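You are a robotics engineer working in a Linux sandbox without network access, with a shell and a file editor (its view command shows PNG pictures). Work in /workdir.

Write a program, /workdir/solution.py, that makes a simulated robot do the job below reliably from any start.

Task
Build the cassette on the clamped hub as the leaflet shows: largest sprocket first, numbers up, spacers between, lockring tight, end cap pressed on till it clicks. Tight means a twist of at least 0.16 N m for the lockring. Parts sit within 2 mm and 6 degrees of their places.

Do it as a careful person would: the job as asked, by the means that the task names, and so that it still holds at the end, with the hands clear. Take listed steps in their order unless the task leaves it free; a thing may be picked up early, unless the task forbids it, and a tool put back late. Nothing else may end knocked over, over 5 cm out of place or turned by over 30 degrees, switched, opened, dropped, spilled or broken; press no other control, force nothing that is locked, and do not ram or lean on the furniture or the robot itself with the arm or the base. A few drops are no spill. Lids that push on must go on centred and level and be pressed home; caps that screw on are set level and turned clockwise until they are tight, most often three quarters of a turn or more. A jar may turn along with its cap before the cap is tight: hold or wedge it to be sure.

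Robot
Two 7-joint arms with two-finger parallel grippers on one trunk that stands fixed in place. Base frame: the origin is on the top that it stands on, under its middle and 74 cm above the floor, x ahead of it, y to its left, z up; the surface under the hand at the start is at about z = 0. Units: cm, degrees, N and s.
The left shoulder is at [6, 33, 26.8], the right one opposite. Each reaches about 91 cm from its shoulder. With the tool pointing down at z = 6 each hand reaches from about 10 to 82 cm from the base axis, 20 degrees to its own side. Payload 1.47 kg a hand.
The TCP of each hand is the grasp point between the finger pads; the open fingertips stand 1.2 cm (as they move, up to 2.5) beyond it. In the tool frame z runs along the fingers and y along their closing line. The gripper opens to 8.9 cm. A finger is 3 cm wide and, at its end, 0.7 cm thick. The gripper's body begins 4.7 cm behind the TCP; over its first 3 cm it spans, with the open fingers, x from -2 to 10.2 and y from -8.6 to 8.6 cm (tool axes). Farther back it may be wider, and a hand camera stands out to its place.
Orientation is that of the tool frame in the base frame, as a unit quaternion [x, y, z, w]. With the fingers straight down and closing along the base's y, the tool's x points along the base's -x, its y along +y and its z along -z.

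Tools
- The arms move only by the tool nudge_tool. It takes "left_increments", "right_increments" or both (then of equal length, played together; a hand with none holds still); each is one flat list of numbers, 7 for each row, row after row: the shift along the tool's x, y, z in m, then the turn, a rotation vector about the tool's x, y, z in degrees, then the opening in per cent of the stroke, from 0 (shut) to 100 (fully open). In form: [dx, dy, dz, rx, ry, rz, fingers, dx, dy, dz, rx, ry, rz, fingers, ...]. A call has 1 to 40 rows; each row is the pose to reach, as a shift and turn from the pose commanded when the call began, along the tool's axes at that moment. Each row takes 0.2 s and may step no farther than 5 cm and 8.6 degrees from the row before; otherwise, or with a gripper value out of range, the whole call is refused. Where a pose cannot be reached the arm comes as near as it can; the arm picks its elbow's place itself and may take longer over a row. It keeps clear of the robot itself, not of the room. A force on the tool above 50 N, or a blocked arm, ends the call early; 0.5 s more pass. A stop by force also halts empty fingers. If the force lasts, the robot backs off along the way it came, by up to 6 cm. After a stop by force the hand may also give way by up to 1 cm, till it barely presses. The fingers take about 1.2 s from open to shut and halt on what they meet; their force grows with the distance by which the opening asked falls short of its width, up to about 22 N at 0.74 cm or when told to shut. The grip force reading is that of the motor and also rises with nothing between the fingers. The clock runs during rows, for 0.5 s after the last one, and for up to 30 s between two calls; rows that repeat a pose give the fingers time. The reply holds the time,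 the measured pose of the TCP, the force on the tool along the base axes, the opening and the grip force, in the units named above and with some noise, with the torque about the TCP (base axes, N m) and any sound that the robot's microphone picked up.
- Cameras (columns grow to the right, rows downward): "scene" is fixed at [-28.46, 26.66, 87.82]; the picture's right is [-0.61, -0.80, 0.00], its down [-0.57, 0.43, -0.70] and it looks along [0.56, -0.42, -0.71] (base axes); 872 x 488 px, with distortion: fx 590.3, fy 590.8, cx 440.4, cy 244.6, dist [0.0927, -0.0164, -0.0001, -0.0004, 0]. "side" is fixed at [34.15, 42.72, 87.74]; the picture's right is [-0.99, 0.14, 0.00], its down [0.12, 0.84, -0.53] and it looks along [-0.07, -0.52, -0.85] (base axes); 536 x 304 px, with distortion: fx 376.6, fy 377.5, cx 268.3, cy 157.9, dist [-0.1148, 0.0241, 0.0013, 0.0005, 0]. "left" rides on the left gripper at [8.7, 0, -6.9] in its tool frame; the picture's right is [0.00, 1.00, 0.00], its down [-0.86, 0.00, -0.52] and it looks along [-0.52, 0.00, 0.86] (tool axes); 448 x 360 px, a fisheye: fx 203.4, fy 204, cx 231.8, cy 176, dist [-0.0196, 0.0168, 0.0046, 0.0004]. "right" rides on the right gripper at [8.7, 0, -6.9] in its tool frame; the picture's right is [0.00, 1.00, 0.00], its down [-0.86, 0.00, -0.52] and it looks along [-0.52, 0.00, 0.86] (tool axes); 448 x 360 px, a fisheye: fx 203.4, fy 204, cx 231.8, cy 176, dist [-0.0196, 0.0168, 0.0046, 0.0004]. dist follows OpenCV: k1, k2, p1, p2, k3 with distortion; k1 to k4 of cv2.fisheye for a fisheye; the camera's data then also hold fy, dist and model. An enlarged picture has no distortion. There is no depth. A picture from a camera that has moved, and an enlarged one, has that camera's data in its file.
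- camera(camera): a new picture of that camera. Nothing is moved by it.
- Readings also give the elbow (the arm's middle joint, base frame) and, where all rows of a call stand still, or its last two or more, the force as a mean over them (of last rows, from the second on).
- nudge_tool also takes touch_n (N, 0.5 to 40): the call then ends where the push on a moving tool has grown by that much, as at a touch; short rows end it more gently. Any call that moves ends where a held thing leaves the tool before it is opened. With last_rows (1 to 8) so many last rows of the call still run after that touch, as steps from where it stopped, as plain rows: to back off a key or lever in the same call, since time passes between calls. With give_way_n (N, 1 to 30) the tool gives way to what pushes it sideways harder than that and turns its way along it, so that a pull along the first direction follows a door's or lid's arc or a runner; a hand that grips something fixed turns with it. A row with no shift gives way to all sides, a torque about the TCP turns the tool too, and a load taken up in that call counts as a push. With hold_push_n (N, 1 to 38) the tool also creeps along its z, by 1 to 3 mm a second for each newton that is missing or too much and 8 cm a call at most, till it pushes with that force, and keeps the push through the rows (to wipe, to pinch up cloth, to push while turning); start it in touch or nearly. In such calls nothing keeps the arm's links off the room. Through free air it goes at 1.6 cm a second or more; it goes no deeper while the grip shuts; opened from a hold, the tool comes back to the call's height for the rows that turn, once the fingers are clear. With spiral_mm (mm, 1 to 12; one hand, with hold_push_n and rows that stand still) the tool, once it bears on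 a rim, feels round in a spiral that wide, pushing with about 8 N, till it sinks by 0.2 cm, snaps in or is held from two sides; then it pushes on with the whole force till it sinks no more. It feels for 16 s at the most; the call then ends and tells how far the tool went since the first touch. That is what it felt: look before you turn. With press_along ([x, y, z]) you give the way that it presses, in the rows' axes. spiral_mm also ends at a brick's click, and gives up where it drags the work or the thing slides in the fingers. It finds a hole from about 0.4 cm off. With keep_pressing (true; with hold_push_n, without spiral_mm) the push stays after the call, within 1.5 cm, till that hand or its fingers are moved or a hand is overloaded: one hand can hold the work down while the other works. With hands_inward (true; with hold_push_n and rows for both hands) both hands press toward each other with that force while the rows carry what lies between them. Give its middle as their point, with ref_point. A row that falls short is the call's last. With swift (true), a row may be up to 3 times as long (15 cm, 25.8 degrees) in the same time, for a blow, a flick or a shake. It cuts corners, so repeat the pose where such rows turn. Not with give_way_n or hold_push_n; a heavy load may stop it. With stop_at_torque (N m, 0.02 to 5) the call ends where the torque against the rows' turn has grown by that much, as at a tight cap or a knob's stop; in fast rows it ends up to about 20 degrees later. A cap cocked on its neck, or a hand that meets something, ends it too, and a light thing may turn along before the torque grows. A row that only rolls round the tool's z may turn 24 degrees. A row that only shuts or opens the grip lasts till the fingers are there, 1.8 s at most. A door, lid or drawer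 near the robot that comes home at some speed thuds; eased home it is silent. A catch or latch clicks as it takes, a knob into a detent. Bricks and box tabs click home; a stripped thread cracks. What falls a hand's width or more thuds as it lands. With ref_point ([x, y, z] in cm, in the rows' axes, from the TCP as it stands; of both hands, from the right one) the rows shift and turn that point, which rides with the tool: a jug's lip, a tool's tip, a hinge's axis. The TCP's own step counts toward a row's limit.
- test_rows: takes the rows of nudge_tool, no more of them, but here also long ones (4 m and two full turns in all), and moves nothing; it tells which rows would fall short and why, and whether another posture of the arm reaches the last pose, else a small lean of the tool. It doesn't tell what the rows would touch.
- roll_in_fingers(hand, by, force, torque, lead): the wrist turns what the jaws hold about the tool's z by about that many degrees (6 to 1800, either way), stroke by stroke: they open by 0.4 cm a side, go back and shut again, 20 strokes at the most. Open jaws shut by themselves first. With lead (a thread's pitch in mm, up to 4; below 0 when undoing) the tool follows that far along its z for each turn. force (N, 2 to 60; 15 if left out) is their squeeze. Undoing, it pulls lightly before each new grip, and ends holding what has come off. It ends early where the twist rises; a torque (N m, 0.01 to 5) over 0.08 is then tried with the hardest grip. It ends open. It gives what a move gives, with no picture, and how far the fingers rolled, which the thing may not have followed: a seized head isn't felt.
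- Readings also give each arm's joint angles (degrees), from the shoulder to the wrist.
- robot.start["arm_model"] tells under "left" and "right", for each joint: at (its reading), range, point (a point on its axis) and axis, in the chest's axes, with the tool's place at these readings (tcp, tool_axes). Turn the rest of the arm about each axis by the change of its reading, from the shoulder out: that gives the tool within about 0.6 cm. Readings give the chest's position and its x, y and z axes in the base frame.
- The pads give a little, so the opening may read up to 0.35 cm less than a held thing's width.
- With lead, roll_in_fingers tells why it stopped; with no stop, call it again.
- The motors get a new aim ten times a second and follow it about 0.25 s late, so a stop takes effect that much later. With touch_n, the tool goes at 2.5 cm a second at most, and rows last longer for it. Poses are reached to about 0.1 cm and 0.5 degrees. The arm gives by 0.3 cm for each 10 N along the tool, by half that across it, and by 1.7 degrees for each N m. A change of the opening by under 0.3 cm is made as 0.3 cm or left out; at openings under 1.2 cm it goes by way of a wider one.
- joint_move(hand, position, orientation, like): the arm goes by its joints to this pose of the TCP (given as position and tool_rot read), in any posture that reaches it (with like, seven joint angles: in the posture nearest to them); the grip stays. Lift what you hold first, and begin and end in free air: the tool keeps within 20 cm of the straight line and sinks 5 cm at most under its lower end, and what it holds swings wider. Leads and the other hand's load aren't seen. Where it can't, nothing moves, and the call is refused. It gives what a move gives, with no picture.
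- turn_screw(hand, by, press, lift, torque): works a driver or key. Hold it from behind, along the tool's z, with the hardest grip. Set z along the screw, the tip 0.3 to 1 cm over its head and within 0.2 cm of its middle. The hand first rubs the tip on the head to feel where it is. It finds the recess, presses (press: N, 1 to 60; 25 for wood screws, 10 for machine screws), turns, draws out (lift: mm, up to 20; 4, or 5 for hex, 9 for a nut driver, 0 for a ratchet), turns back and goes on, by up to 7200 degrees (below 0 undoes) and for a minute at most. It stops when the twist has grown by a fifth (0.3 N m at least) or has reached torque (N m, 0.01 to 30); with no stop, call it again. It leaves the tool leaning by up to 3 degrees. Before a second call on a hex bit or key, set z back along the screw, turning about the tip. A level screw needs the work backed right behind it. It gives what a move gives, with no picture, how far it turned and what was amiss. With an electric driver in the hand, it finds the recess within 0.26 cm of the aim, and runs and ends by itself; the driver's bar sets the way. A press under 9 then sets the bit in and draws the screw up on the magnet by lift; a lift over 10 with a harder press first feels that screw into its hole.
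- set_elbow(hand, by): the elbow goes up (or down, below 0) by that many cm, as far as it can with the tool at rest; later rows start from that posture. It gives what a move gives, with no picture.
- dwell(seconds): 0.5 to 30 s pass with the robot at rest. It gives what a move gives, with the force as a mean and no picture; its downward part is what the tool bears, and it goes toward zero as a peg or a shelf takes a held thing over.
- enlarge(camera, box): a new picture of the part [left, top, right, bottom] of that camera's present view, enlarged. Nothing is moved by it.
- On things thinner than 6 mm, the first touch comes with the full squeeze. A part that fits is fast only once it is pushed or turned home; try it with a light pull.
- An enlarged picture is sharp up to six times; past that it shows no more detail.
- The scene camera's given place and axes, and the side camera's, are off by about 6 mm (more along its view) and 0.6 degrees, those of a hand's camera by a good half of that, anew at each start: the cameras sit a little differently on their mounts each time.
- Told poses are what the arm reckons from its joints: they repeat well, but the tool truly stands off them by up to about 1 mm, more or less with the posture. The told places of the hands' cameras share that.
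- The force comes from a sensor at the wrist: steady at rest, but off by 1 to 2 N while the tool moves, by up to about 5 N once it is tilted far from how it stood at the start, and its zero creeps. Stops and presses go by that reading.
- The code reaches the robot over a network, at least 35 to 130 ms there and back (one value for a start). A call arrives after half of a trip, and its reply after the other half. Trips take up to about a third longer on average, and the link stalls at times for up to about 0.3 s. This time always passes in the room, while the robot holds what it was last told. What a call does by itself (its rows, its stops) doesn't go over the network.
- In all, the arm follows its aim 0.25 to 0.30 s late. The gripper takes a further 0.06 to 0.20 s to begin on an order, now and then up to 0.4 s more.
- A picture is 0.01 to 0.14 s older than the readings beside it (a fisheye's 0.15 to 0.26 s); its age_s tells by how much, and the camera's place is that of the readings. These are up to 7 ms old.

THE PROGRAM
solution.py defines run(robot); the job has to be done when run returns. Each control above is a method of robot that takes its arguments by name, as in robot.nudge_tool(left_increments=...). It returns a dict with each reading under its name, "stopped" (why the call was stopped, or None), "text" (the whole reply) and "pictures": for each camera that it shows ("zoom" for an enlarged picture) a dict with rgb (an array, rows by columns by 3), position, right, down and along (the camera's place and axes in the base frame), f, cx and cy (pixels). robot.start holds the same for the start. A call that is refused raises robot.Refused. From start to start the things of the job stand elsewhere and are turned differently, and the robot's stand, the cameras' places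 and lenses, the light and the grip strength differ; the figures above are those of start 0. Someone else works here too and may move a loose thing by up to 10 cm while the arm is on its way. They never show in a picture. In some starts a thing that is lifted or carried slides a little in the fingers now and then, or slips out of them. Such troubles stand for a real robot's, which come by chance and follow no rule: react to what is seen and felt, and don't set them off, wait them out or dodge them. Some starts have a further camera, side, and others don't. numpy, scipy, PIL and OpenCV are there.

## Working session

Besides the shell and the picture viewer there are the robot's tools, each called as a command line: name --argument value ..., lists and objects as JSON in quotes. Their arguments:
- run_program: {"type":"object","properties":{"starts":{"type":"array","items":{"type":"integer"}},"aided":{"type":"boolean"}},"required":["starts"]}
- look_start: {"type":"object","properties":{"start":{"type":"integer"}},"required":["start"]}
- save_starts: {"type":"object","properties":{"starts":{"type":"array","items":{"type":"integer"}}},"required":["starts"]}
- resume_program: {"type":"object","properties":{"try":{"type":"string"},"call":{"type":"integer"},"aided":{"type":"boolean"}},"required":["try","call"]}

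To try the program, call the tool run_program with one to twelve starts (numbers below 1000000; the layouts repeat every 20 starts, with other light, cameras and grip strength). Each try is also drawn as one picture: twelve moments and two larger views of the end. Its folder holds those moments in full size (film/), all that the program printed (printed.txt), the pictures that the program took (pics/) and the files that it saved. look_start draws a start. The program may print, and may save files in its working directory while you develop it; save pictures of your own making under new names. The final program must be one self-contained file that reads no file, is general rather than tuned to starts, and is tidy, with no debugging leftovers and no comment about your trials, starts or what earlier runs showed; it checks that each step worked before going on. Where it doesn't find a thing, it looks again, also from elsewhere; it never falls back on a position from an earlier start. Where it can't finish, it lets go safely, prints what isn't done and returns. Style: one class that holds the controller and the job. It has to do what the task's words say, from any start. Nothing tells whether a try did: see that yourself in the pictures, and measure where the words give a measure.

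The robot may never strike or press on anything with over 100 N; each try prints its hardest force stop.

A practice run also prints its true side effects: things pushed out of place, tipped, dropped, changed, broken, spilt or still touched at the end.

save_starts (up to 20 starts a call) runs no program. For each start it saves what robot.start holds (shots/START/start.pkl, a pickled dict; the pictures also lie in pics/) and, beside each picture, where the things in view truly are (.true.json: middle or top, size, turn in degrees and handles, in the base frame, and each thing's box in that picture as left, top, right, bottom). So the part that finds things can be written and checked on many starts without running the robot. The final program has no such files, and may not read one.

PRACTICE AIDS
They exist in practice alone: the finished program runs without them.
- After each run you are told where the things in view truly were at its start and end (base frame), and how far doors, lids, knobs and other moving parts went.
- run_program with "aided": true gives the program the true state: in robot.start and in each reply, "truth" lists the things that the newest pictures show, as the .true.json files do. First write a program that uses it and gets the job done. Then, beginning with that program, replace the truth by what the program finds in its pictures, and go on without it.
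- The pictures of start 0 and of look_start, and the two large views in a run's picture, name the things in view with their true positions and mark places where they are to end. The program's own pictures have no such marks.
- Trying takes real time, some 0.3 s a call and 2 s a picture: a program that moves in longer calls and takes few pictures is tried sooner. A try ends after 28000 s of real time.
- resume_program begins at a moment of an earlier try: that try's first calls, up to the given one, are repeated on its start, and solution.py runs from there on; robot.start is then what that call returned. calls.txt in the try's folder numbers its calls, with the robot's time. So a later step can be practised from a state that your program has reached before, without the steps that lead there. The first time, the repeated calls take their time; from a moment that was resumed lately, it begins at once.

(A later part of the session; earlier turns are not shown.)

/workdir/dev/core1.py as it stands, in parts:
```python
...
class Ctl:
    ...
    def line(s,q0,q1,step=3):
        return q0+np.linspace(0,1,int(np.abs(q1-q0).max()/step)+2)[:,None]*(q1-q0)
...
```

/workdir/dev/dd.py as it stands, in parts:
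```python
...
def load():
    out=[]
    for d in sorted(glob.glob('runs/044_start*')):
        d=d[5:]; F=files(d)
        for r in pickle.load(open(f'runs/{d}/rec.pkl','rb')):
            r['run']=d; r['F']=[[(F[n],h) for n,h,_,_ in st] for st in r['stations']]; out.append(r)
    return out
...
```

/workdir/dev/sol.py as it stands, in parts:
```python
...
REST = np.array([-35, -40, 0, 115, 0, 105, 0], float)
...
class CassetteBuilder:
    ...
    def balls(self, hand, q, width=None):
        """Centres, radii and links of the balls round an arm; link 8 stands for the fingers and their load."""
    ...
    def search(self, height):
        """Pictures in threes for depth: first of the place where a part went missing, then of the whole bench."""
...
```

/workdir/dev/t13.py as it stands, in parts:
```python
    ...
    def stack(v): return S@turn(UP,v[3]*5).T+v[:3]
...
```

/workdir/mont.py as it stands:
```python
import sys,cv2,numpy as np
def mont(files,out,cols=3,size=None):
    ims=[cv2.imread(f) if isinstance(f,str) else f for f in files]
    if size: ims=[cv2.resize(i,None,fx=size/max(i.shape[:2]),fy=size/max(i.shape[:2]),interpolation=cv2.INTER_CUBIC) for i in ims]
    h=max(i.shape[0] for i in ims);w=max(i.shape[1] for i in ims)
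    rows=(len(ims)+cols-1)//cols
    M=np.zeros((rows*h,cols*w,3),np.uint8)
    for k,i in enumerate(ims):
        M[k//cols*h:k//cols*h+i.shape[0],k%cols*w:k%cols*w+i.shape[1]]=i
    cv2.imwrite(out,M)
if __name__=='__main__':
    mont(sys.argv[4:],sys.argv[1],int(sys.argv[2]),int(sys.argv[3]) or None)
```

```bash
cd /workdir && cat > dev/pic_at.py <<'EOF'
import sys,re,glob,os
d=sys.argv[1]
calls=[l.split() for l in open(d+'/calls.txt') if l[0].isdigit()]
pics=sorted(glob.glob(d+'/pics/*_zoom.png'),key=lambda p:int(os.path.basename(p).split('_')[0]))
en=[float(c[1]) for c in calls if c[3]=='enlarge']
for t in sys.argv[2:]:
    i=min(range(len(en)),key=lambda i:abs(en[i]-float(t)))
    print(pics[i],end=' ')
EOF
python3 mont.py v/b.png 3 480 $(python3 dev/pic_at.py runs/052_start289 1310 1324 1355) $(python3 dev/pic_at.py runs/052_start290 884 892 906); grep -c enlarge runs/052_start289/calls.txt; ls runs/052_start289/pics/*zoom.png | wc -l; grep -E 'take lockring|stopped in row 2' runs/052_start289/log.txt | tail -20 | cut -c1-110
```

```text
181
181
[1324] take lockring right -25 180 [19.53, 11.16, 1.38] [0.08, 0.13, -0.02] 0.88
[1325] glide right [19.42, 11.16, 3.21] err [-0.61, 0.02, 1.29] w 5.32 F [-0.4, -0.2, 1.2] stopped in row 2 (r
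[1355] take lockring right -25 180 [19.59, 11.15, 1.35] [0.05, 0.16, -0.05] 0.85
[1356] glide right [19.47, 11.15, 3.18] err [-0.65, 0.01, 1.26] w 5.32 F [0.0, 0.0, 1.4] stopped in row 2 (rig
[1384] take lockring right -25 180 [19.57, 11.12, 1.34] [0.25, 0.08, -0.06] 0.88
[1385] glide right [19.45, 11.12, 3.17] err [-0.59, 0.03, 1.28] w 5.32 F [-0.2, -0.3, 1.6] stopped in row 2 (r
[1413] take lockring right -25 200 [19.58, 11.13, 1.31] [0.14, 0.05, -0.09] 0.88
[1414] glide right [19.47, 11.09, 3.14] err [-0.57, -0.23, 1.41] w 5.32 F [0.2, -0.3, 2.2] stopped in row 2 (r
[1442] take lockring right -15 200 [19.64, 11.13, 1.26] [0.35, -0.08, -0.14] 0.98
[1443] glide right [19.6, 11.11, 2.98] err [-0.31, -0.06, 1.48] w 5.32 F [0.2, 0.9, 2.2] stopped in row 2 (rig
[1472] take lockring right -25 180 [19.61, 11.17, 1.41] [0.22, 0.15, 0.01] 0.88
[1473] glide right [19.49, 11.17, 3.24] err [-0.52, 0.08, 1.27] w 5.32 F [0.1, 0.4, 1.0] stopped in row 2 (rig
[1499] take lockring right -25 180 [19.62, 11.11, 1.3] [0.15, 0.16, -0.1] 0.94
[1500] glide right [19.5, 11.11, 3.13] err [-0.64, 0.03, 1.31] w 5.32 F [0.1, 0.1, 0.7] stopped in row 2 (righ
[1529] take lockring right -15 180 [19.72, 11.17, 1.28] [0.38, 0.22, -0.12] 0.98
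[1530] glide right [19.67, 11.17, 3.01] err [-0.37, 0.05, 1.36] w 5.32 F [0.1, 0.3, 0.9] stopped in row 2 (rig
[1559] take lockring right -15 180 [19.7, 11.13, 1.29] [0.28, 0.05, -0.11] 0.98
[1560] glide right [19.66, 11.13, 3.02] err [-0.36, -0.03, 1.35] w 5.32 F [0.1, 0.0, 1.3] stopped in row 2 (ri
[1589] take lockring right -25 180 [19.6, 11.17, 1.38] [0.28, 0.03, -0.02] 0.85
[1590] glide right [19.48, 11.17, 3.21] err [-0.62, -0.01, 1.23] w 5.32 F [0.2, 0.0, 0.4] stopped in row 2 (ri
```

View /workdir/v/b.png

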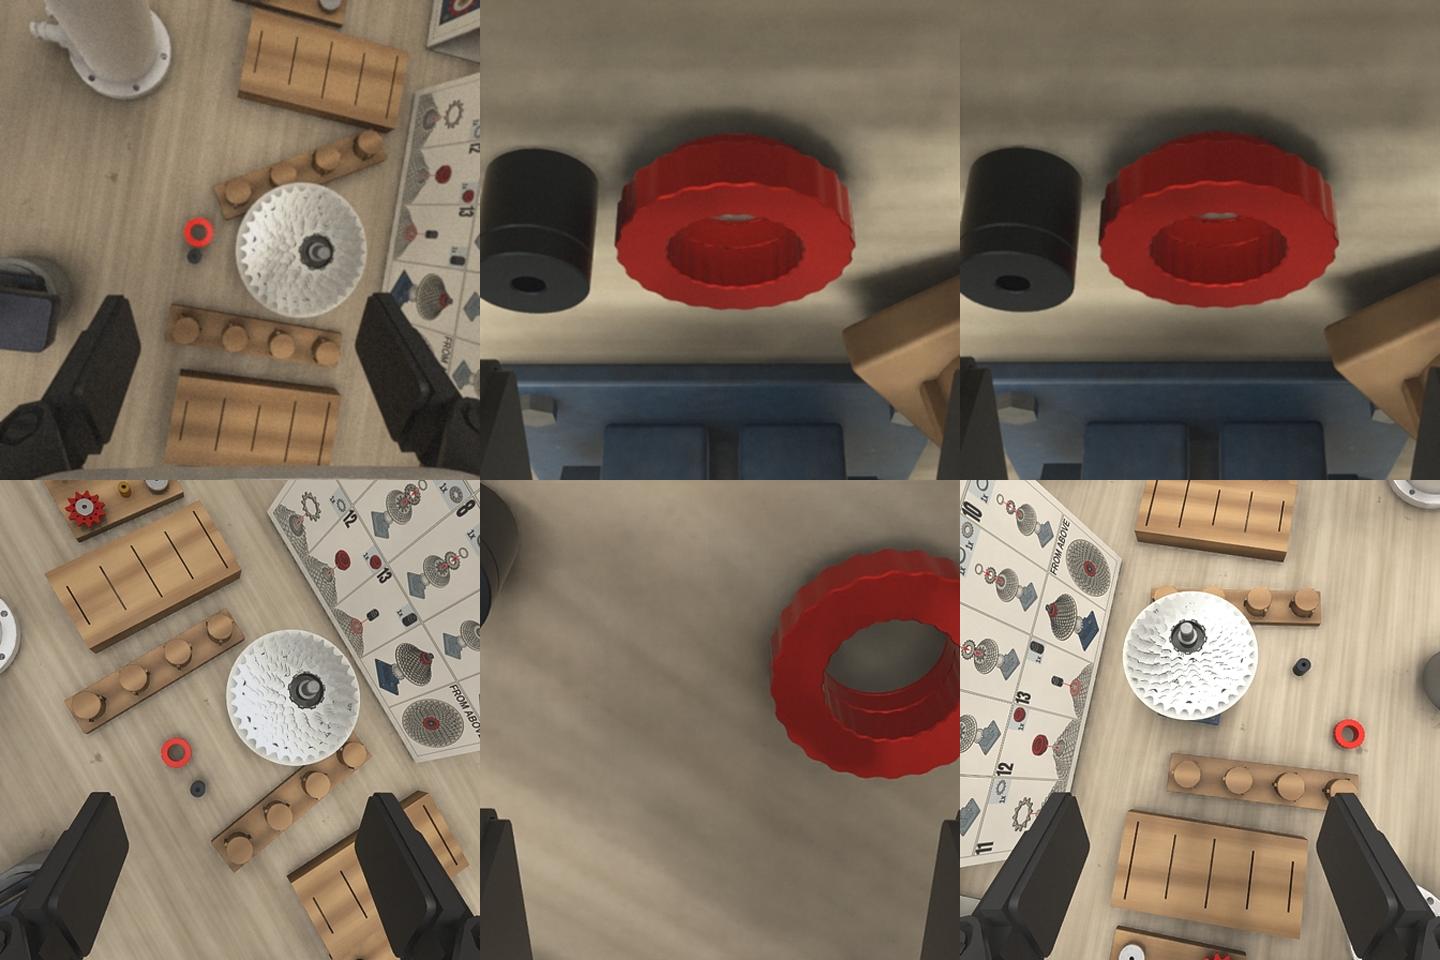

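```bash
cd /workdir && cat > /tmp/t.py <<'EOF'
import json,glob
for s in range(20):
    T={}
    for f in glob.glob(f'/workdir/shots/{s}/pics/*.true.json'):
        d=json.load(open(f)); d=d if isinstance(d,list) else d.get('things',d)
        for t in d:
            if 'lock' in t['name'] or 'end cap' in t['name'] or 'hub' in t['name']: T[t['name'][-8:]]=t['centre']
    print(s,T)
EOF
python3 /tmp/t.py | head -22; awk '/STEP spacer 8/{f=1} f' runs/052_start289/log.txt | grep -E 'take |TROUBLE|STEP|stray|station|stopped' | awk -F'[][]' '$2>1072 && $2<1302' | cut -c1-150; python3 mont.py v/b.png 3 480 $(python3 dev/pic_at.py runs/052_start289 14 850 864 888 1013 1023 1062 1085 1160)
```

```text
0 {}
1 {}
2 {}
3 {}
4 {}
5 {}
6 {}
7 {}
8 {}
9 {}
10 {}
11 {}
12 {}
13 {}
14 {}
15 {}
16 {}
17 {}
18 {}
19 {}
[1076] STEP spacer 8
[1096] stray spacer [14.43, 25.68, 2.35] 3.04 0.7200000286102295
[1113] station fails right [69.4, 20.24, 25.01, 118.39, 118.27, -16.34, 66.59] 471.93
[1116] station fails right [34.68, 18.01, 48.48, 135.89, 38.37, -1.35, 119.14] 480.48
[1124] station fails right [35.9, 18.59, 38.55, 130.04, -86.29, 5.4, -106.04] 496.17
[1134] station fails right [90.8, 13.14, -3.09, 139.3, 28.62, -8.12, 158.42] 496.9
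[1147] station fails right [8.66, 36.84, 71.01, 130.34, -96.85, 25.44, -107.22] 497.78
[1148] station fails right [9.84, 34.98, 69.35, 130.26, -96.1, 23.62, -106.89] 366.35
[1150] station fails right [8.07, 33.94, 69.27, 134.03, -129.11, 22.87, -75.85] 424.24
[1155] take spacer right -35 280 [14.63, 26.52, 2.34] [0.2, 0.84, -0.01] 0.43
[1155] take spacer right -35 280 [15.19, 24.22, 3.43] [0.75, -1.46, 1.08] 0.22
[1155] take spacer right -35 280 [13.98, 24.16, 4.38] [-0.45, -1.52, 2.04] 0.05
[1155] take spacer right -35 280 [14.79, 25.66, 1.06] [0.36, -0.02, -1.29] 0.09
[1155] take spacer right -35 280 [13.9, 27.88, -0.19] [-0.53, 2.2, -2.53] 0.1
[1155] TROUBLE spacer 8 the spacer is not where it was seen
[1165] STEP spacer 8
[1179] take pegged spacer left -35 280 [14.69, 25.76, 2.76] [0.13, 0.27, -0.09] 0.5
[1179] take pegged spacer left -35 280 [15.24, 23.9, 3.81] [0.68, -1.58, 0.96] 0.15
[1179] take pegged spacer left -35 280 [14.66, 27.56, 4.92] [0.09, 2.08, 2.07] 0.06
[1179] take pegged spacer left -35 280 [14.68, 25.16, 1.69] [0.11, -0.32, -1.16] 0.27
[1179] take pegged spacer left -35 280 [14.62, 27.68, 0.28] [0.05, 2.19, -2.57] 0.27
[1179] TROUBLE spacer 8 the pegged spacer is not where it was seen
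[1185] STEP spacer 8
[1205] take pegged spacer right -35 280 [14.84, 25.44, 2.7] [0.4, 0.01, -0.15] 0.46
[1205] take pegged spacer right -35 280 [16.02, 25.84, 3.88] [1.58, 0.4, 1.03] 0.08
[1205] take pegged spacer right -35 280 [14.75, 26.83, 4.89] [0.32, 1.39, 2.04] 0.08
[1205] take pegged spacer right -35 280 [14.8, 25.15, 1.59] [0.36, -0.28, -1.26] 0.33
[1205] take pegged spacer right -35 280 [14.83, 27.5, 0.25] [0.39, 2.06, -2.6] 0.19
[1205] TROUBLE spacer 8 the pegged spacer is not where it was seen
[1212] STEP spacer 8
[1225] take pegged spacer left 45 100 [14.64, 25.67, 2.92] [0.1, 0.34, 0.07] 0.85
[1241] glide left [31.4, 10.42, 16.52] err [0.05, 0.02, 0.2] w 4.05 F [-0.6, 1.8, 1.7] stopped in row 8 (left hand): the force on the tool changed by 
[1246] STEP 12-tooth sprocket
```

View /workdir/v/b.png

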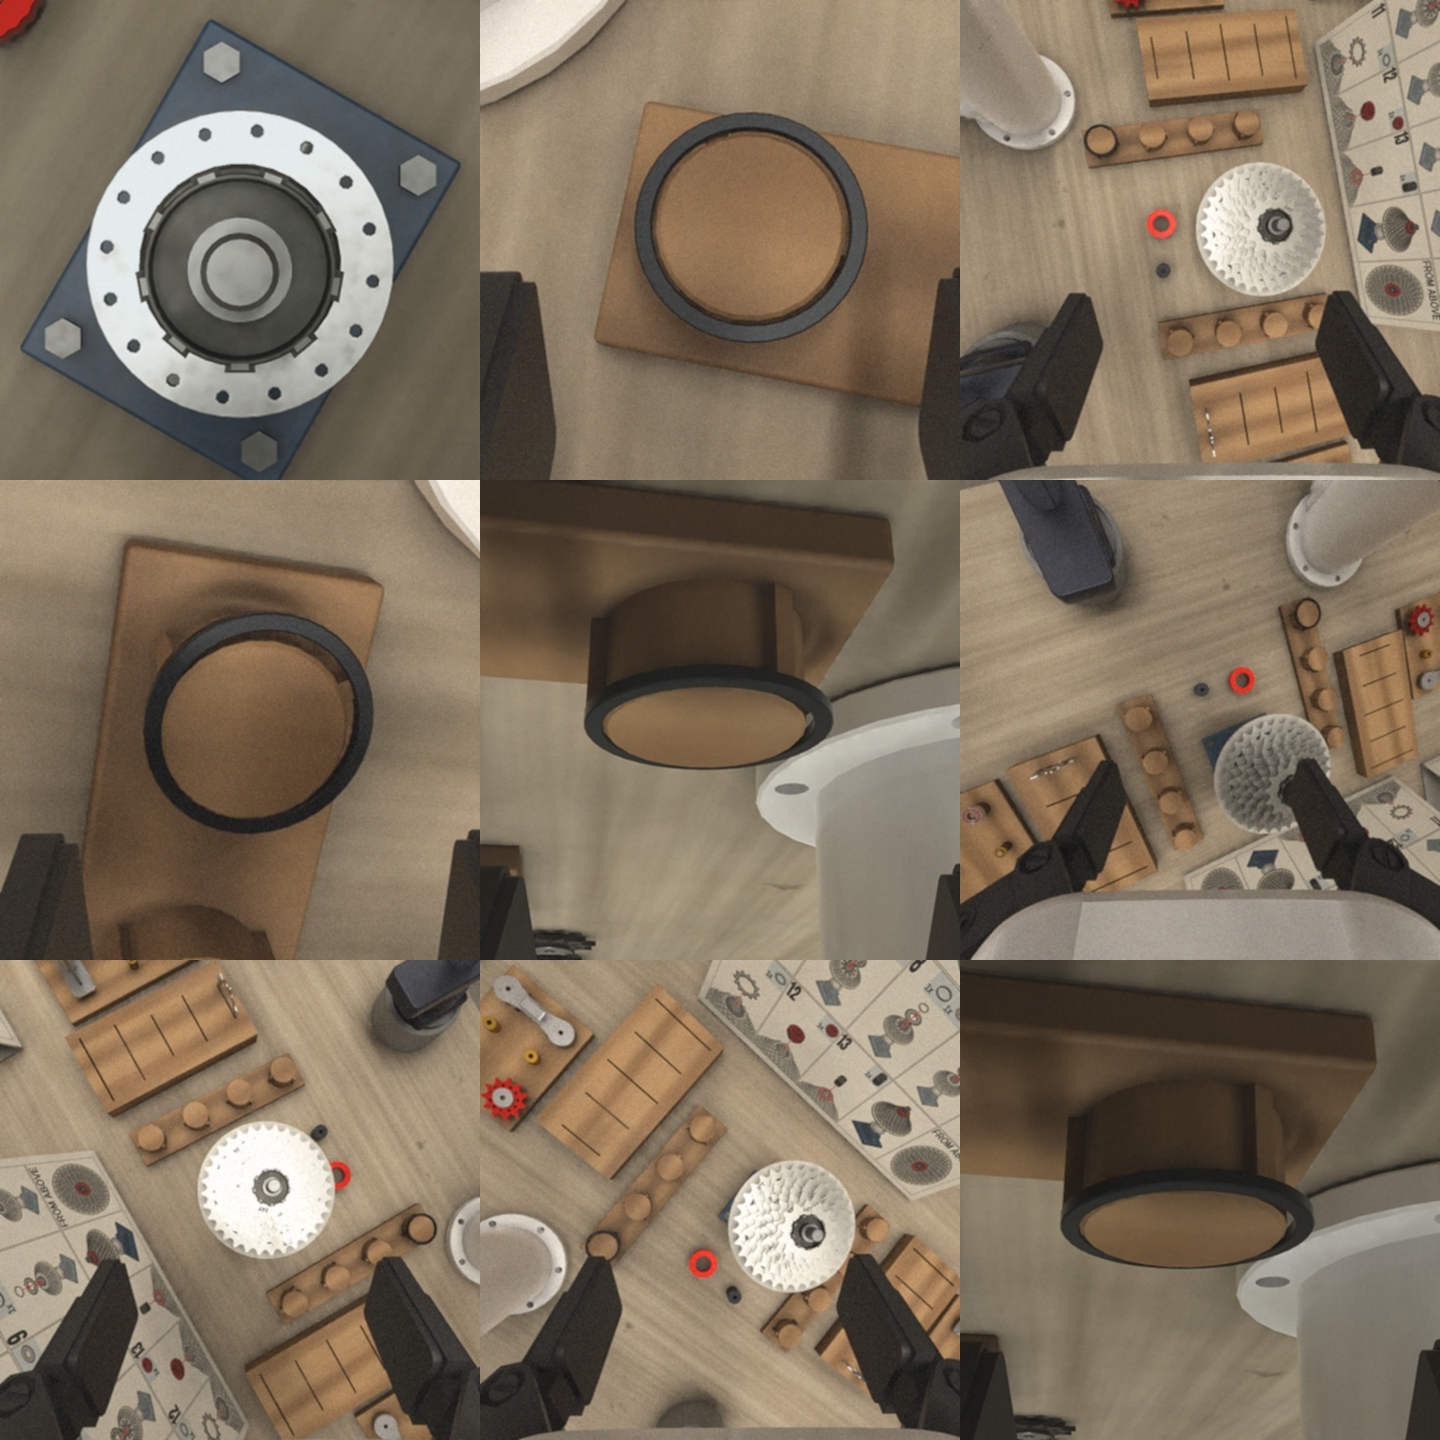

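```bash
cd /workdir && awk -F'[][]' '$2>=1205 && $2<1303' runs/052_start289/log.txt | grep -vE 'send|ease|thread|take pegged|stack' | cut -c1-135 | head -70; for d in runs/0{36,4[0-9],52}_*; do n=$(grep -c 'not in its slot' $d/log.txt 2>/dev/null); [ "$n" != 0 ] && [ -n "$n" ] && echo $d $n $(grep -m1 'not in its slot' $d/log.txt | cut -c1-40); done
```

```text
[1205] TROUBLE spacer 8 the pegged spacer is not where it was seen
[1205] jm right [14.67, 20.27, 9.69] [54.23, 16.11, 27.05, 130.43, 64.12, 12.68, 95.19] dq 0.19 None
[1207] jm right [10.6, 11.74, 9.45] [26.76, 3.08, 56.82, 145.92, 62.44, 16.33, 113.43] dq 2.04 None
[1208] jm right [47.06, 7.12, 50.47] [35.42, -10.5, -1.27, 107.76, 56.88, 45.34, 73.76] dq 1.62 None
[1210] jm right [25.55, -46.69, 44.29] [-35.0, -40.0, 0.0, 115.0, 0.0, 105.0, 91.0] dq 0.2 None
[1212] STEP spacer 8
[1212] glide left [25.55, 46.69, 44.29] err [-0.07, 0.02, 0.01] w 8.87 F [-0.3, 0.1, 0.4]  []
[1214] jm left [33.58, 7.14, 31.64] [-4.13, -2.76, 58.88, 104.86, -17.67, 100.07, 134.03] dq 2.53 None
[1216] glide left [33.58, 7.14, 31.64] err [0.04, 0.02, -0.03] w 8.87 F [-0.7, 0.3, 0.5]  []
[1217] glide left [33.58, 7.14, 31.64] err [0.04, 0.02, -0.03] w 5.08 F [-0.6, 0.0, 0.6]  []
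[1220] jm left [17.99, 11.18, 17.02] [0.65, -9.59, 63.61, 133.26, 0.67, 90.14, 151.46] dq 0.95 None
[1222] jm left [15.69, 18.8, 10.75] [-1.11, -18.24, 69.45, 150.29, 3.44, 80.05, 158.55] dq 0.15 None
[1223] glide left [15.69, 18.8, 10.75] err [0.04, -0.04, 0.01] w 5.08 F [-0.7, 0.7, 0.4]  []
[1224] glide left [15.2, 21.59, 7.92] err [-0.06, -0.01, 0.02] w 5.08 F [-0.7, 1.0, 0.2]  []
[1225] glide left [15.3, 21.92, 7.99] err [-0.01, -0.06, 0.06] w 5.08 F [-0.7, 0.9, 0.4]  []
[1226] glide left [14.81, 24.71, 5.17] err [-0.08, 0.01, 0.02] w 5.08 F [-0.7, 0.7, 0.5]  []
[1229] glide left [14.81, 24.71, 5.17] err [-0.03, 0.02, 0.04] w 4.08 F [0.0, 1.0, 0.7]  []
[1230] glide left [14.81, 24.71, 6.17] err [-0.03, 0.0, 0.05] w 4.08 F [-0.5, 0.8, -1.1]  []
[1232] glide left [14.81, 24.71, 6.67] err [-0.06, 0.0, 0.0] w 4.08 F [-0.6, 0.6, -1.1]  []
[1233] glide left [15.3, 21.92, 9.49] err [-0.01, 0.03, -0.01] w 4.08 F [-0.7, 0.7, -1.1]  []
[1234] jm left [22.75, 16.84, 24.79] [-35.73, -39.97, 76.33, 124.37, 7.94, 109.17, 142.69] dq 1.13 None
[1236] jm left [31.4, 10.37, 22.84] [-75.2, -55.56, 89.85, 100.0, 28.75, 121.24, 139.95] dq 0.94 None
[1238] glide left [31.4, 10.37, 22.84] err [-0.04, 0.01, -0.02] w 4.05 F [-0.2, 1.9, -0.2]  []
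[1238] glide left [31.4, 10.37, 20.34] err [0.05, 0.01, -0.04] w 4.05 F [-0.2, 1.7, -0.3]  []
[1239] in hand spacer slide [0.03, -0.04, 0.19] [3.2, -3.9] 0.94
[1239] glide left [31.4, 10.42, 17.75] err [-0.02, -0.0, 0.04] w 4.05 F [0.0, 1.5, 0.0]  []
[1241] glide left [31.4, 10.42, 16.52] err [0.05, 0.02, 0.2] w 4.05 F [-0.6, 1.8, 1.7] stopped in row 8 (left hand): the force on the t
[1243] glide left [31.45, 10.44, 16.72] err [-0.01, 0.01, 0.0] w 5.03 F [-0.2, 1.9, 0.0]  []
[1244] glide left [31.45, 10.44, 20.5] err [-0.03, 0.0, -0.05] w 5.03 F [-0.1, 1.6, -0.1]  []
[1246] spacer shows free 14.28 [-0.05, 0.03, -0.05] 48 0.98
[1246] STEP 12-tooth sprocket
[1246] glide left [31.45, 10.44, 20.5] err [-0.03, -0.01, -0.07] w 1.92 F [-0.1, 1.6, -0.2]  []
[1247] jm left [32.5, 4.41, 23.14] [-74.57, -42.01, 94.08, 100.08, 36.48, 112.5, 135.48] dq 0.89 None
[1248] jm left [27.78, -14.83, 12.52] [-72.31, -34.21, 129.9, 99.81, 23.94, 68.97, 138.61] dq 4.2 None
[1250] glide left [27.78, -14.83, 12.52] err [0.01, -0.02, 0.02] w 1.92 F [-0.3, 0.1, 0.3]  []
[1251] hold 9 left (-10, -1)
[1251] standing 9 [21.49, -13.01, 3.33] [0.02, 0.05, 0.05] [-0.04, -0.3, -1.94] [1.91, -3.2, 0.05] 0.68
[1251] glide left [21.48, -14.16, 9.84] err [-0.02, 0.04, -0.01] w 1.92 F [-0.4, 0.1, 0.4]  []
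[1252] glide left [21.48, -13.54, 6.32] err [0.01, 0.03, 0.01] w 1.92 F [-0.4, -0.1, 0.6]  []
[1254] glide left [21.48, -13.54, 6.32] err [0.02, 0.02, 0.01] w 0.15 F [0.3, 0.1, 0.5]  []
[1256] glide left [21.48, -13.54, 7.32] err [-0.0, -0.0, 0.0] w 0.15 F [-0.6, 0.0, 0.4]  []
[1257] glide left [21.48, -13.54, 8.82] err [0.01, 0.02, -0.02] w 0.15 F [-0.6, 0.5, 0.2]  []
[1259] glide left [21.47, -14.49, 14.23] err [-0.01, 0.05, -0.0] w 0.15 F [-0.3, 0.1, 0.3]  []
[1260] jm left [31.97, 4.39, 25.66] [-72.3, 28.76, 102.1, 128.84, 25.19, 72.55, 145.03] dq 1.06 None
[1262] jm left [32.16, 13.62, 22.26] [-83.39, 43.04, 82.2, 141.35, 34.48, 76.06, 141.06] dq 2.34 None
[1264] glide left [32.16, 13.62, 22.26] err [-0.02, -0.05, 0.04] w 0.15 F [-0.2, -0.9, -1.9]  []
[1264] glide left [32.16, 13.62, 21.26] err [-0.05, -0.04, -0.01] w 0.15 F [-0.5, -1.4, -1.8]  []
[1265] glide right [25.55, -46.69, 44.29] err [0.04, -0.0, -0.02] w 6.8 F [0.0, -0.1, 0.4]  []
[1266] jm right [43.1, -24.14, 37.97] [0.55, -20.11, 12.31, 112.21, 0.11, 85.38, 39.14] dq 0.15 None
[1269] jm right [30.3, 10.43, 28.24] [36.21, -0.22, 24.52, 109.42, 0.12, 65.76, -12.53] dq 8.98 None
[1271] glide right [30.3, 10.43, 28.24] err [0.03, 0.02, -0.02] w 6.8 F [0.2, -0.1, 0.3]  []
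[1272] in hand 9 slide [-0.02, 0.02, 0.05] [-0.43, -0.11, -0.23] 0.64
[1272] glide right [30.45, 10.62, 24.72] err [-0.04, -0.01, -0.02] w 6.8 F [0.2, -0.1, 0.5]  []
[1275] in hand 9 slide [-0.02, 0.05, -0.0] [0.01, -0.01, 0.07] 0.58
[1275] glide right [30.55, 10.78, 22.83] err [0.01, 0.01, -0.02] w 6.8 F [0.2, 0.0, 0.4]  []
[1277] glide right [30.55, 10.78, 22.83] err [-0.01, 0.02, -0.0] w 5.29 F [-0.1, -0.1, 0.7]  []
[1278] glide left [32.16, 13.62, 21.26] err [-0.03, 0.0, 0.03] w 0.8 F [-0.3, -1.1, -1.7]  []
[1280] glide left [33.78, 16.41, 21.55] err [0.02, 0.02, 0.01] w 0.8 F [-0.4, -1.2, -1.7]  []
[1281] jm left [34.2, 25.41, 15.11] [-69.8, 21.2, 57.38, 131.43, 24.52, 87.07, 134.62] dq 4.08 None
[1283] jm left [35.13, 36.0, 18.87] [-58.2, 0.8, 38.25, 125.95, 16.35, 93.05, 129.75] dq 0.35 None
[1284] jm left [25.55, 46.69, 44.29] [-35.0, -40.0, 0.0, 115.0, 0.0, 105.0, 120.0] dq 1.1 None
[1286] in hand 9 slide [-0.04, 0.01, 0.02] [-0.08, -0.29, -0.04] 0.6
[1286] glide right [30.87, 10.97, 18.91] err [0.01, -0.01, -0.01] w 5.29 F [0.1, -0.1, 0.1]  []
[1289] in hand 9 slide [0.01, -0.01, 0.01] [0.01, 0.05, 0.05] 0.61
[1289] glide right [30.87, 10.96, 17.12] err [-0.05, -0.01, 0.01] w 5.29 F [0.3, 0.0, 0.3]  []
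[1290] glide right [30.87, 10.96, 15.93] err [-0.03, 0.07, 0.23] w 5.29 F [-0.4, -0.9, 4.5]  []
[1292] glide right [30.87, 10.96, 15.93] err [-0.03, 0.06, 0.22] w 6.0 F [0.3, -0.2, 0.2]  []
[1294] glide right [30.87, 10.96, 22.0] err [-0.03, -0.0, -0.04] w 6.0 F [0.1, 0.0, 0.2]  []
[1295] glide right [30.87, 10.96, 22.0] err [-0.03, -0.0, -0.06] w 3.93 F [0.2, -0.1, 0.3]  []
[1296] jm right [30.85, 10.91, 22.0] [28.51, 8.38, 33.75, 109.77, -5.2, 63.34, -15.68] dq 0.4 None
runs/036_start201 5 [146] TROUBLE 32-tooth sprocket the plat
runs/036_start202 5 [68] TROUBLE spoke guard the plate is no
runs/036_start203 6 [830] TROUBLE 14-tooth sprocket the plat
runs/036_start204 5 [80] TROUBLE spoke guard the plate is no
runs/036_start208 6 [629] TROUBLE 20-tooth sprocket the plat
runs/043_start235 5 [81] TROUBLE spoke guard the plate is no
runs/043_start239 3 [67] TROUBLE spoke guard the plate is no
runs/043_start240 4 [133] TROUBLE 32-tooth sprocket the plat
runs/043_start242 3 [71] TROUBLE spoke guard the plate is no
runs/044_start248 1 [159] ERR the plate is not in its slot
runs/045_start244 2 [167] TROUBLE spoke guard the plate is n
runs/047_start276 1 [65] TROUBLE spoke guard the plate is no
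runs/047_start277 2 [64] TROUBLE spoke guard the plate is no
runs/047_start285 2 [67] TROUBLE spoke guard the plate is no
runs/047_start287 1 [278] TROUBLE 28-tooth sprocket the plat
runs/049_start276 1 [68] TROUBLE spoke guard the plate is no
runs/049_start277 1 [63] TROUBLE spoke guard the plate is no
runs/049_start284 1 [294] TROUBLE spoke guard the plate is n
runs/049_start285 1 [65] TROUBLE spoke guard the plate is no
runs/052_start292 10 [276] TROUBLE 28-tooth sprocket the plat
runs/052_start297 7 [66] TROUBLE spoke guard the plate is no
```

```bash
cd /workdir && grep -n -B12 -A6 -E 'stopped in row [0-9]+ \(.*(above|50)' runs/052_start295/log.txt | cut -c1-220 | tail -32; cat runs/0{46,52}_*/log.txt | grep 'take pegged' | awk '{print $6}' | sort | uniq -c; cat runs/0{46,52}_*/log.txt | grep 'take pegged' | python3 -c "
import sys,re,ast,numpy as np
R=[]
for l in sys.stdin:
    m=re.search(r'(left|right) (\S+) (\S+) (\[.*?\]) (\[.*?\]) (\S+)',l)
    if float(m[6])>.55: R.append((float(m[2]),ast.literal_eval(m[4])[2]))
R=np.array(R)
for a in np.unique(R[:,0]): z=R[R[:,0]==a,1]; print(a,len(z),z.mean().round(2),z.std().round(2),z.min(),z.max())
"
```

```text
      3 -15
      6 -25
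     25 -35
    174 0
      3 45
-25.0 6 2.75 0.04 2.67 2.81
-15.0 3 2.82 0.02 2.8 2.84
0.0 171 2.83 0.15 1.04 2.98
45.0 3 2.96 0.04 2.92 3.01
```

```bash
cd /workdir && grep -oE 'stopped[^[]*' runs/052_start295/log.txt | sed -E 's/row [0-9]+/row N/' | sort | uniq -c; grep -n -B8 -A8 -E 'exceed|above|too h|blocked|overl' runs/052_start295/log.txt | cut -c1-200 | head -50; tail -32 runs/052_start295/log.txt | grep -v ' jm ' | cut -c1-200
```

```text
      1 stopped (left hand): the force on the tool passed its limit at 50 N (the readings are from after the stop); the commanded pose is now the measured one
      9 stopped in row N (left hand): the force on the tool changed by as muc 
      2 stopped in row N (left hand): the force on the tool changed by as much 
      5 stopped in row N (right hand): the force on the tool changed by as mu 
      3 stopped in row N (right hand): the force on the tool changed by as muc 
      1 stopped: the twist at the wrist rose to the torque asked for 
[1147] take end cap right -35 180 [22.3, 10.97, 1.89] [0.14, 0.12, -0.11] 0.79
[1147] glide right [19.39, 10.97, 6.73] err [-0.07, 0.0, 0.0] w 3.47 F [0.4, 0.2, -1.0]  []
[1148] glide right [21.68, 10.97, 3.45] err [0.01, -0.05, 0.04] w 3.47 F [0.4, 0.0, -0.7]  []
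[1150] glide right [21.68, 10.97, 3.45] err [-0.0, -0.05, 0.04] w 1.89 F [0.4, -0.2, -0.5]  []
[1152] glide right [21.68, 10.97, 4.45] err [0.02, -0.03, -0.03] w 1.89 F [0.7, -0.1, -0.9]  []
[1153] glide right [21.68, 10.97, 4.95] err [0.01, -0.04, 0.02] w 1.89 F [0.3, -0.1, -0.5]  []
[1155] glide right [19.39, 10.97, 8.23] err [0.03, -0.04, -0.02] w 1.89 F [0.6, 0.3, -0.3]  []
[1163] glide right [30.3, 11.23, 24.17] err [0.05, -0.07, -0.03] w 1.89 F [0.7, 0.1, -0.9]  []
[1164] glide right [30.3, 11.23, 21.67] err [0.0, 0.03, 0.04] w 1.89 F [0.3, 0.2, -1.0]  []
[1166] in hand end cap slide [-0.0, -0.02, 0.06] [-0.16, 0.17] 0.81
[1166] stack [-0.18, 0.09, -0.07] 0.36
[1166] glide right [30.18, 11.31, 20.21] err [-0.01, 0.06, -0.0] w 1.89 F [0.7, 0.4, -0.6]  []
[1167] glide right [30.18, 11.31, 18.61] err [0.03, 0.01, 0.03] w 1.89 F [1.0, 0.5, -0.1]  []
[1170] thread [0.02, 0.01, 0.03] 0.6
[1170] thread [0.02, 0.01, 0.03] 0.6
[1170] glide right [30.18, 11.31, 18.61] err [0.03, 0.0, 0.02] w 2.8 F [0.5, 0.2, -0.8]  []
[1171] glide right [30.18, 11.31, 20.5] err [-0.0, 0.01, 0.01] w 2.8 F [0.5, 0.1, -0.8]  []
[1172] glide right [30.18, 11.31, 20.5] err [-0.0, 0.02, 0.01] w 0.35 F [0.4, 0.1, -0.9]  []
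[1176] glide right [30.88, 11.02, 22.0] err [0.01, 0.03, 0.05] w 0.35 F [0.6, 0.2, -0.3]  []
[1177] glide right [30.88, 11.02, 20.16] err [0.03, 0.05, 0.02] w 0.35 F [0.8, -0.1, -0.5]  []
[1178] glide right [30.88, 11.02, 17.72] err [-0.05, 0.02, 1.45] w 0.32 F [-0.7, -1.1, 2.4] stopped in row 8 (right hand): the force on the tool changed by as muc ['heard: snap']
[1180] press 16.7 0.01 None
[1180] glide right [30.83, 11.04, 20.0] err [0.01, 0.04, -0.02] w 0.35 F [0.3, 0.3, -0.6]  []
[1182] glide right [30.84, 11.09, 26.0] err [0.03, 0.02, -0.06] w 0.35 F [0.5, -0.1, -0.3]  []
```

```bash
cd /workdir && grep -n -B14 -A16 'passed its limit' runs/052_start295/log.txt | cut -c1-330; grep -c 'passed its limit' runs/0{43,46,52}_*/log.txt | grep -v ':0'
```

```text
627-[728] glide right [30.86, 11.05, 17.15] err [-0.0, 0.03, -0.07] w 4.13 F [0.5, 0.6, 0.0]  []
628-[730] glide right [30.86, 11.05, 15.67] err [0.01, 0.05, 0.23] w 4.13 F [-0.3, -1.8, 3.6]  []
629-[732] thread [0.01, 0.05, 0.23] 0.6
630-[732] thread [0.01, 0.05, 0.23] 0.6
631-[732] glide right [30.86, 11.05, 15.67] err [0.01, 0.05, 0.23] w 5.04 F [0.7, 0.1, -0.3]  []
632-[734] glide right [30.86, 11.05, 20.5] err [-0.02, 0.07, 0.0] w 5.04 F [0.2, 0.1, -0.2]  []
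633-[735] stack [0.03, 0.09, -0.02] 0.41
634-[735] spacer shows free 13.83 [0.06, 0.0, 0.0] 29 1.0
635-[735] STEP 14-tooth sprocket
636-[735] send {'left': 40, 'right': 40}
637-[735] jm right [44.67, -24.44, 34.93] [3.35, -15.7, 9.95, 113.0, -1.7, 82.95, -36.8] dq 0.85 None
638-[737] jm right [25.55, -46.69, 44.29] [-35.0, -40.0, 0.0, 115.0, 0.0, 105.0, -36.8] dq 0.9 None
639-[739] glide left [25.55, 46.69, 44.29] err [0.03, 0.07, 0.01] w 1.89 F [0.7, 0.1, 0.0]  []
640-[740] jm left [30.82, 86.99, 28.81] [-1.75, 7.85, -56.03, 117.09, -61.04, 38.44, -14.46] dq 1.43 None
641:[742] jm left [32.37, 78.09, 31.29] [31.1, 55.6, -111.77, 119.27, -121.97, -28.13, 7.68] dq 60.53 stopped (left hand): the force on the tool passed its limit at 50 N (the readings are from after the stop); the commanded pose is now the measured one
642-[744] jm left [25.55, 46.69, 44.29] [-35.0, -40.0, 0.0, 115.0, 0.0, 105.0, -11.4] dq 0.6 None
643-[746] glide right [25.55, -46.69, 44.29] err [-0.02, 0.02, 0.01] w 1.92 F [0.8, 0.1, -0.4]  []
644-[748] jm right [34.69, -39.44, 43.76] [-21.97, -30.15, 15.11, 110.17, -9.34, 101.53, -34.13] dq 0.77 None
645-[749] jm right [52.58, -6.02, 32.69] [10.32, 12.6, 30.6, 88.11, -22.16, 82.46, -20.47] dq 2.0 None
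646-[751] jm right [29.56, 33.35, 13.32] [42.61, 55.36, 46.1, 66.05, -34.97, 63.38, -6.81] dq 0.42 None
647-[753] glide right [29.56, 33.35, 13.32] err [0.01, -0.0, -0.04] w 1.92 F [0.5, 0.4, -0.1]  []
648-[755] hold 8 right (-10, -1)
649-[755] standing 8 [22.98, 35.29, 3.64] [-0.19, 0.41, -0.03] [-0.04, 0.19, -2.11] [2.2, -2.91, 0.04] 0.74
650-[755] glide right [23.02, 34.08, 10.55] err [-0.06, 0.01, 0.01] w 1.92 F [0.5, 0.3, 0.0]  []
651-[757] glide right [23.0, 34.77, 6.63] err [0.05, -0.04, -0.05] w 1.92 F [0.4, 0.2, -0.4]  []
652-[759] glide right [23.0, 34.77, 6.63] err [0.03, -0.04, -0.04] w 0.16 F [0.0, 0.2, -0.4]  []
653-[760] glide right [23.0, 34.77, 7.63] err [0.0, -0.02, 0.03] w 0.16 F [0.3, -0.2, -0.6]  []
654-[762] glide right [23.0, 34.77, 9.13] err [0.02, 0.0, 0.01] w 0.16 F [0.3, 0.1, -0.6]  []
655-[763] glide right [23.02, 33.81, 14.55] err [-0.0, 0.02, -0.0] w 0.16 F [0.5, -0.1, -0.5]  []
656-[765] jm right [47.75, 20.34, 26.49] [-17.98, 64.96, 80.78, 101.13, 2.63, 27.25, -6.12] dq 0.28 None
657-[767] jm right [32.39, 8.4, 22.26] [-45.42, 74.54, 85.31, 135.25, 20.99, 32.6, -18.62] dq 0.61 None
runs/052_start295/log.txt:1
```

```bash
cd /workdir && ls runs/052_start295/pics | head -8; python3 mont.py v/b.png 2 720 runs/052_start295/pics/000_scene.png runs/052_start295/pics/000_left.png runs/052_start295/pics/000_right.png $(ls runs/052_start295/pics/*zoom.png | head -1); cat runs/0{46,49,52}_*/log.txt | grep ' jm ' | python3 -c "
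import sys,re,ast,numpy as np
P=np.array([ast.literal_eval(re.search(r'(\[[^\]]*,[^\]]*\])',l)[1]) for l in sys.stdin])
print(len(P)); 
for t in (50,55,60,65,70,80): print(t,(abs(P[:,1])>t).sum())
print((P[:,0]<5).sum(),(P[:,0]<-5).sum(),(P[:,2]>60).sum(),(P[:,2]>70).sum(),P.max(0),P.min(0))"
```

```text
000_left.json
000_left.png
000_right.json
000_right.png
000_scene.json
000_scene.png
000_side.json
000_side.png
5325
50 28
55 20
60 7
65 7
70 6
80 2
7 2 32 14 [ 58.65  86.99 109.01] [ -7.16 -85.69   8.09]
```

View /workdir/v/b.png

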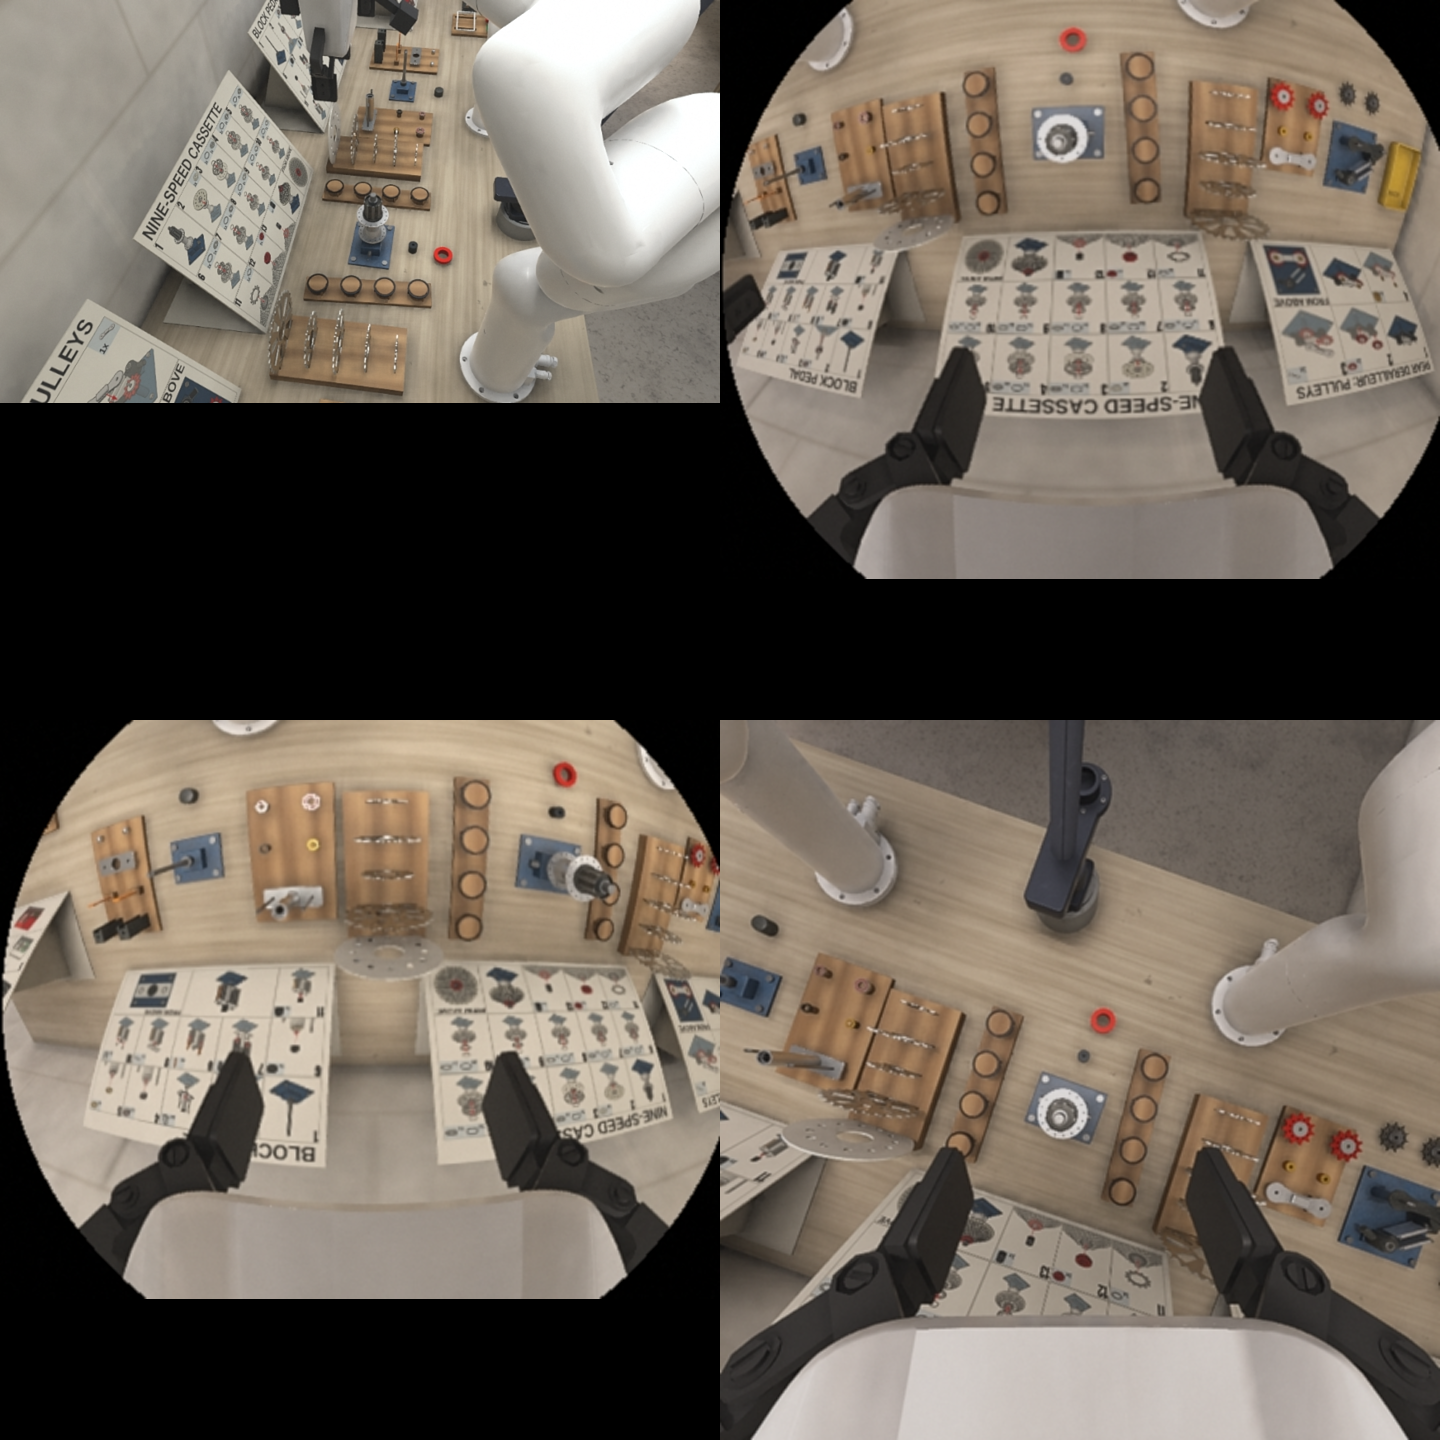

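```bash
cd /workdir && cat > dev/wall.py <<'EOF'
import json,cv2,numpy as np,sys,re,ast
def plan(d,cam,hub):
    j=json.load(open(f'{d}/pics/000_{cam}.json')); im=cv2.imread(f'{d}/pics/000_{cam}.png')
    A=np.array([j['right'],j['down'],j['along']]).T
    X,Y=np.meshgrid(np.arange(45,-45,-.25),np.arange(110,-130,-.25),indexing='ij')
    P=np.stack([X+hub[0],Y+hub[1],0*X],-1); L=(P-j['position'])@A
    r=np.hypot(L[...,0],L[...,1]); th=np.arctan2(r,L[...,2]); k=j['dist']
    t=th*(1+k[0]*th**2+k[1]*th**4+k[2]*th**6+k[3]*th**8)
    o=cv2.remap(im,(j['f']*t*L[...,0]/r+j['cx']).astype('f4'),(j['f']*t*L[...,1]/r+j['cy']).astype('f4'),cv2.INTER_LINEAR)
    for y in range(100,-130,-10):
        c=int((110-y)*4); cv2.line(o,(c,0),(c,14),(0,255,255)); cv2.putText(o,str(y),(c-10,28),0,.35,(0,255,255))
    return o
rows=[]
for s,hub,cam in ((295,(30.8,11),'left'),(296,(35.8,-14),'left'),(298,(35.8,16),'right'),(293,(25.8,-4),'left')):
    rows.append(plan(f'runs/052_start{s}',cam,hub))
cv2.imwrite('v/b.png',np.vstack(rows))
EOF
python3 dev/wall.py; python3 - <<'EOF'
import sys; sys.path.insert(0,'/workdir/dev')
import sol,numpy as np
C=sol.CassetteBuilder
c=C.__new__(C); c.opening={'left':8.9,'right':8.9}; c.load={h:sol.NO_LOAD for h in sol.HANDS}
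for q7 in (-120,0,120):
    cen,r,l=c.balls('left',np.r_[sol.REST[:6],q7]); print((cen[0,:,1]+r).max(),(cen[0,:,0]-r).min())
cen,r,l=c.balls('left',np.array([-1.75, 7.85, -56.03, 117.09, -61.04, 38.44, -14.46])); print((cen[0,:,1]+r).max())
EOF
```

```text
53.57251592611185 -15.721845401311462
54.00804376492104 -15.721845401311462
54.62690871323488 -15.721845401311462
91.49978650980627
```

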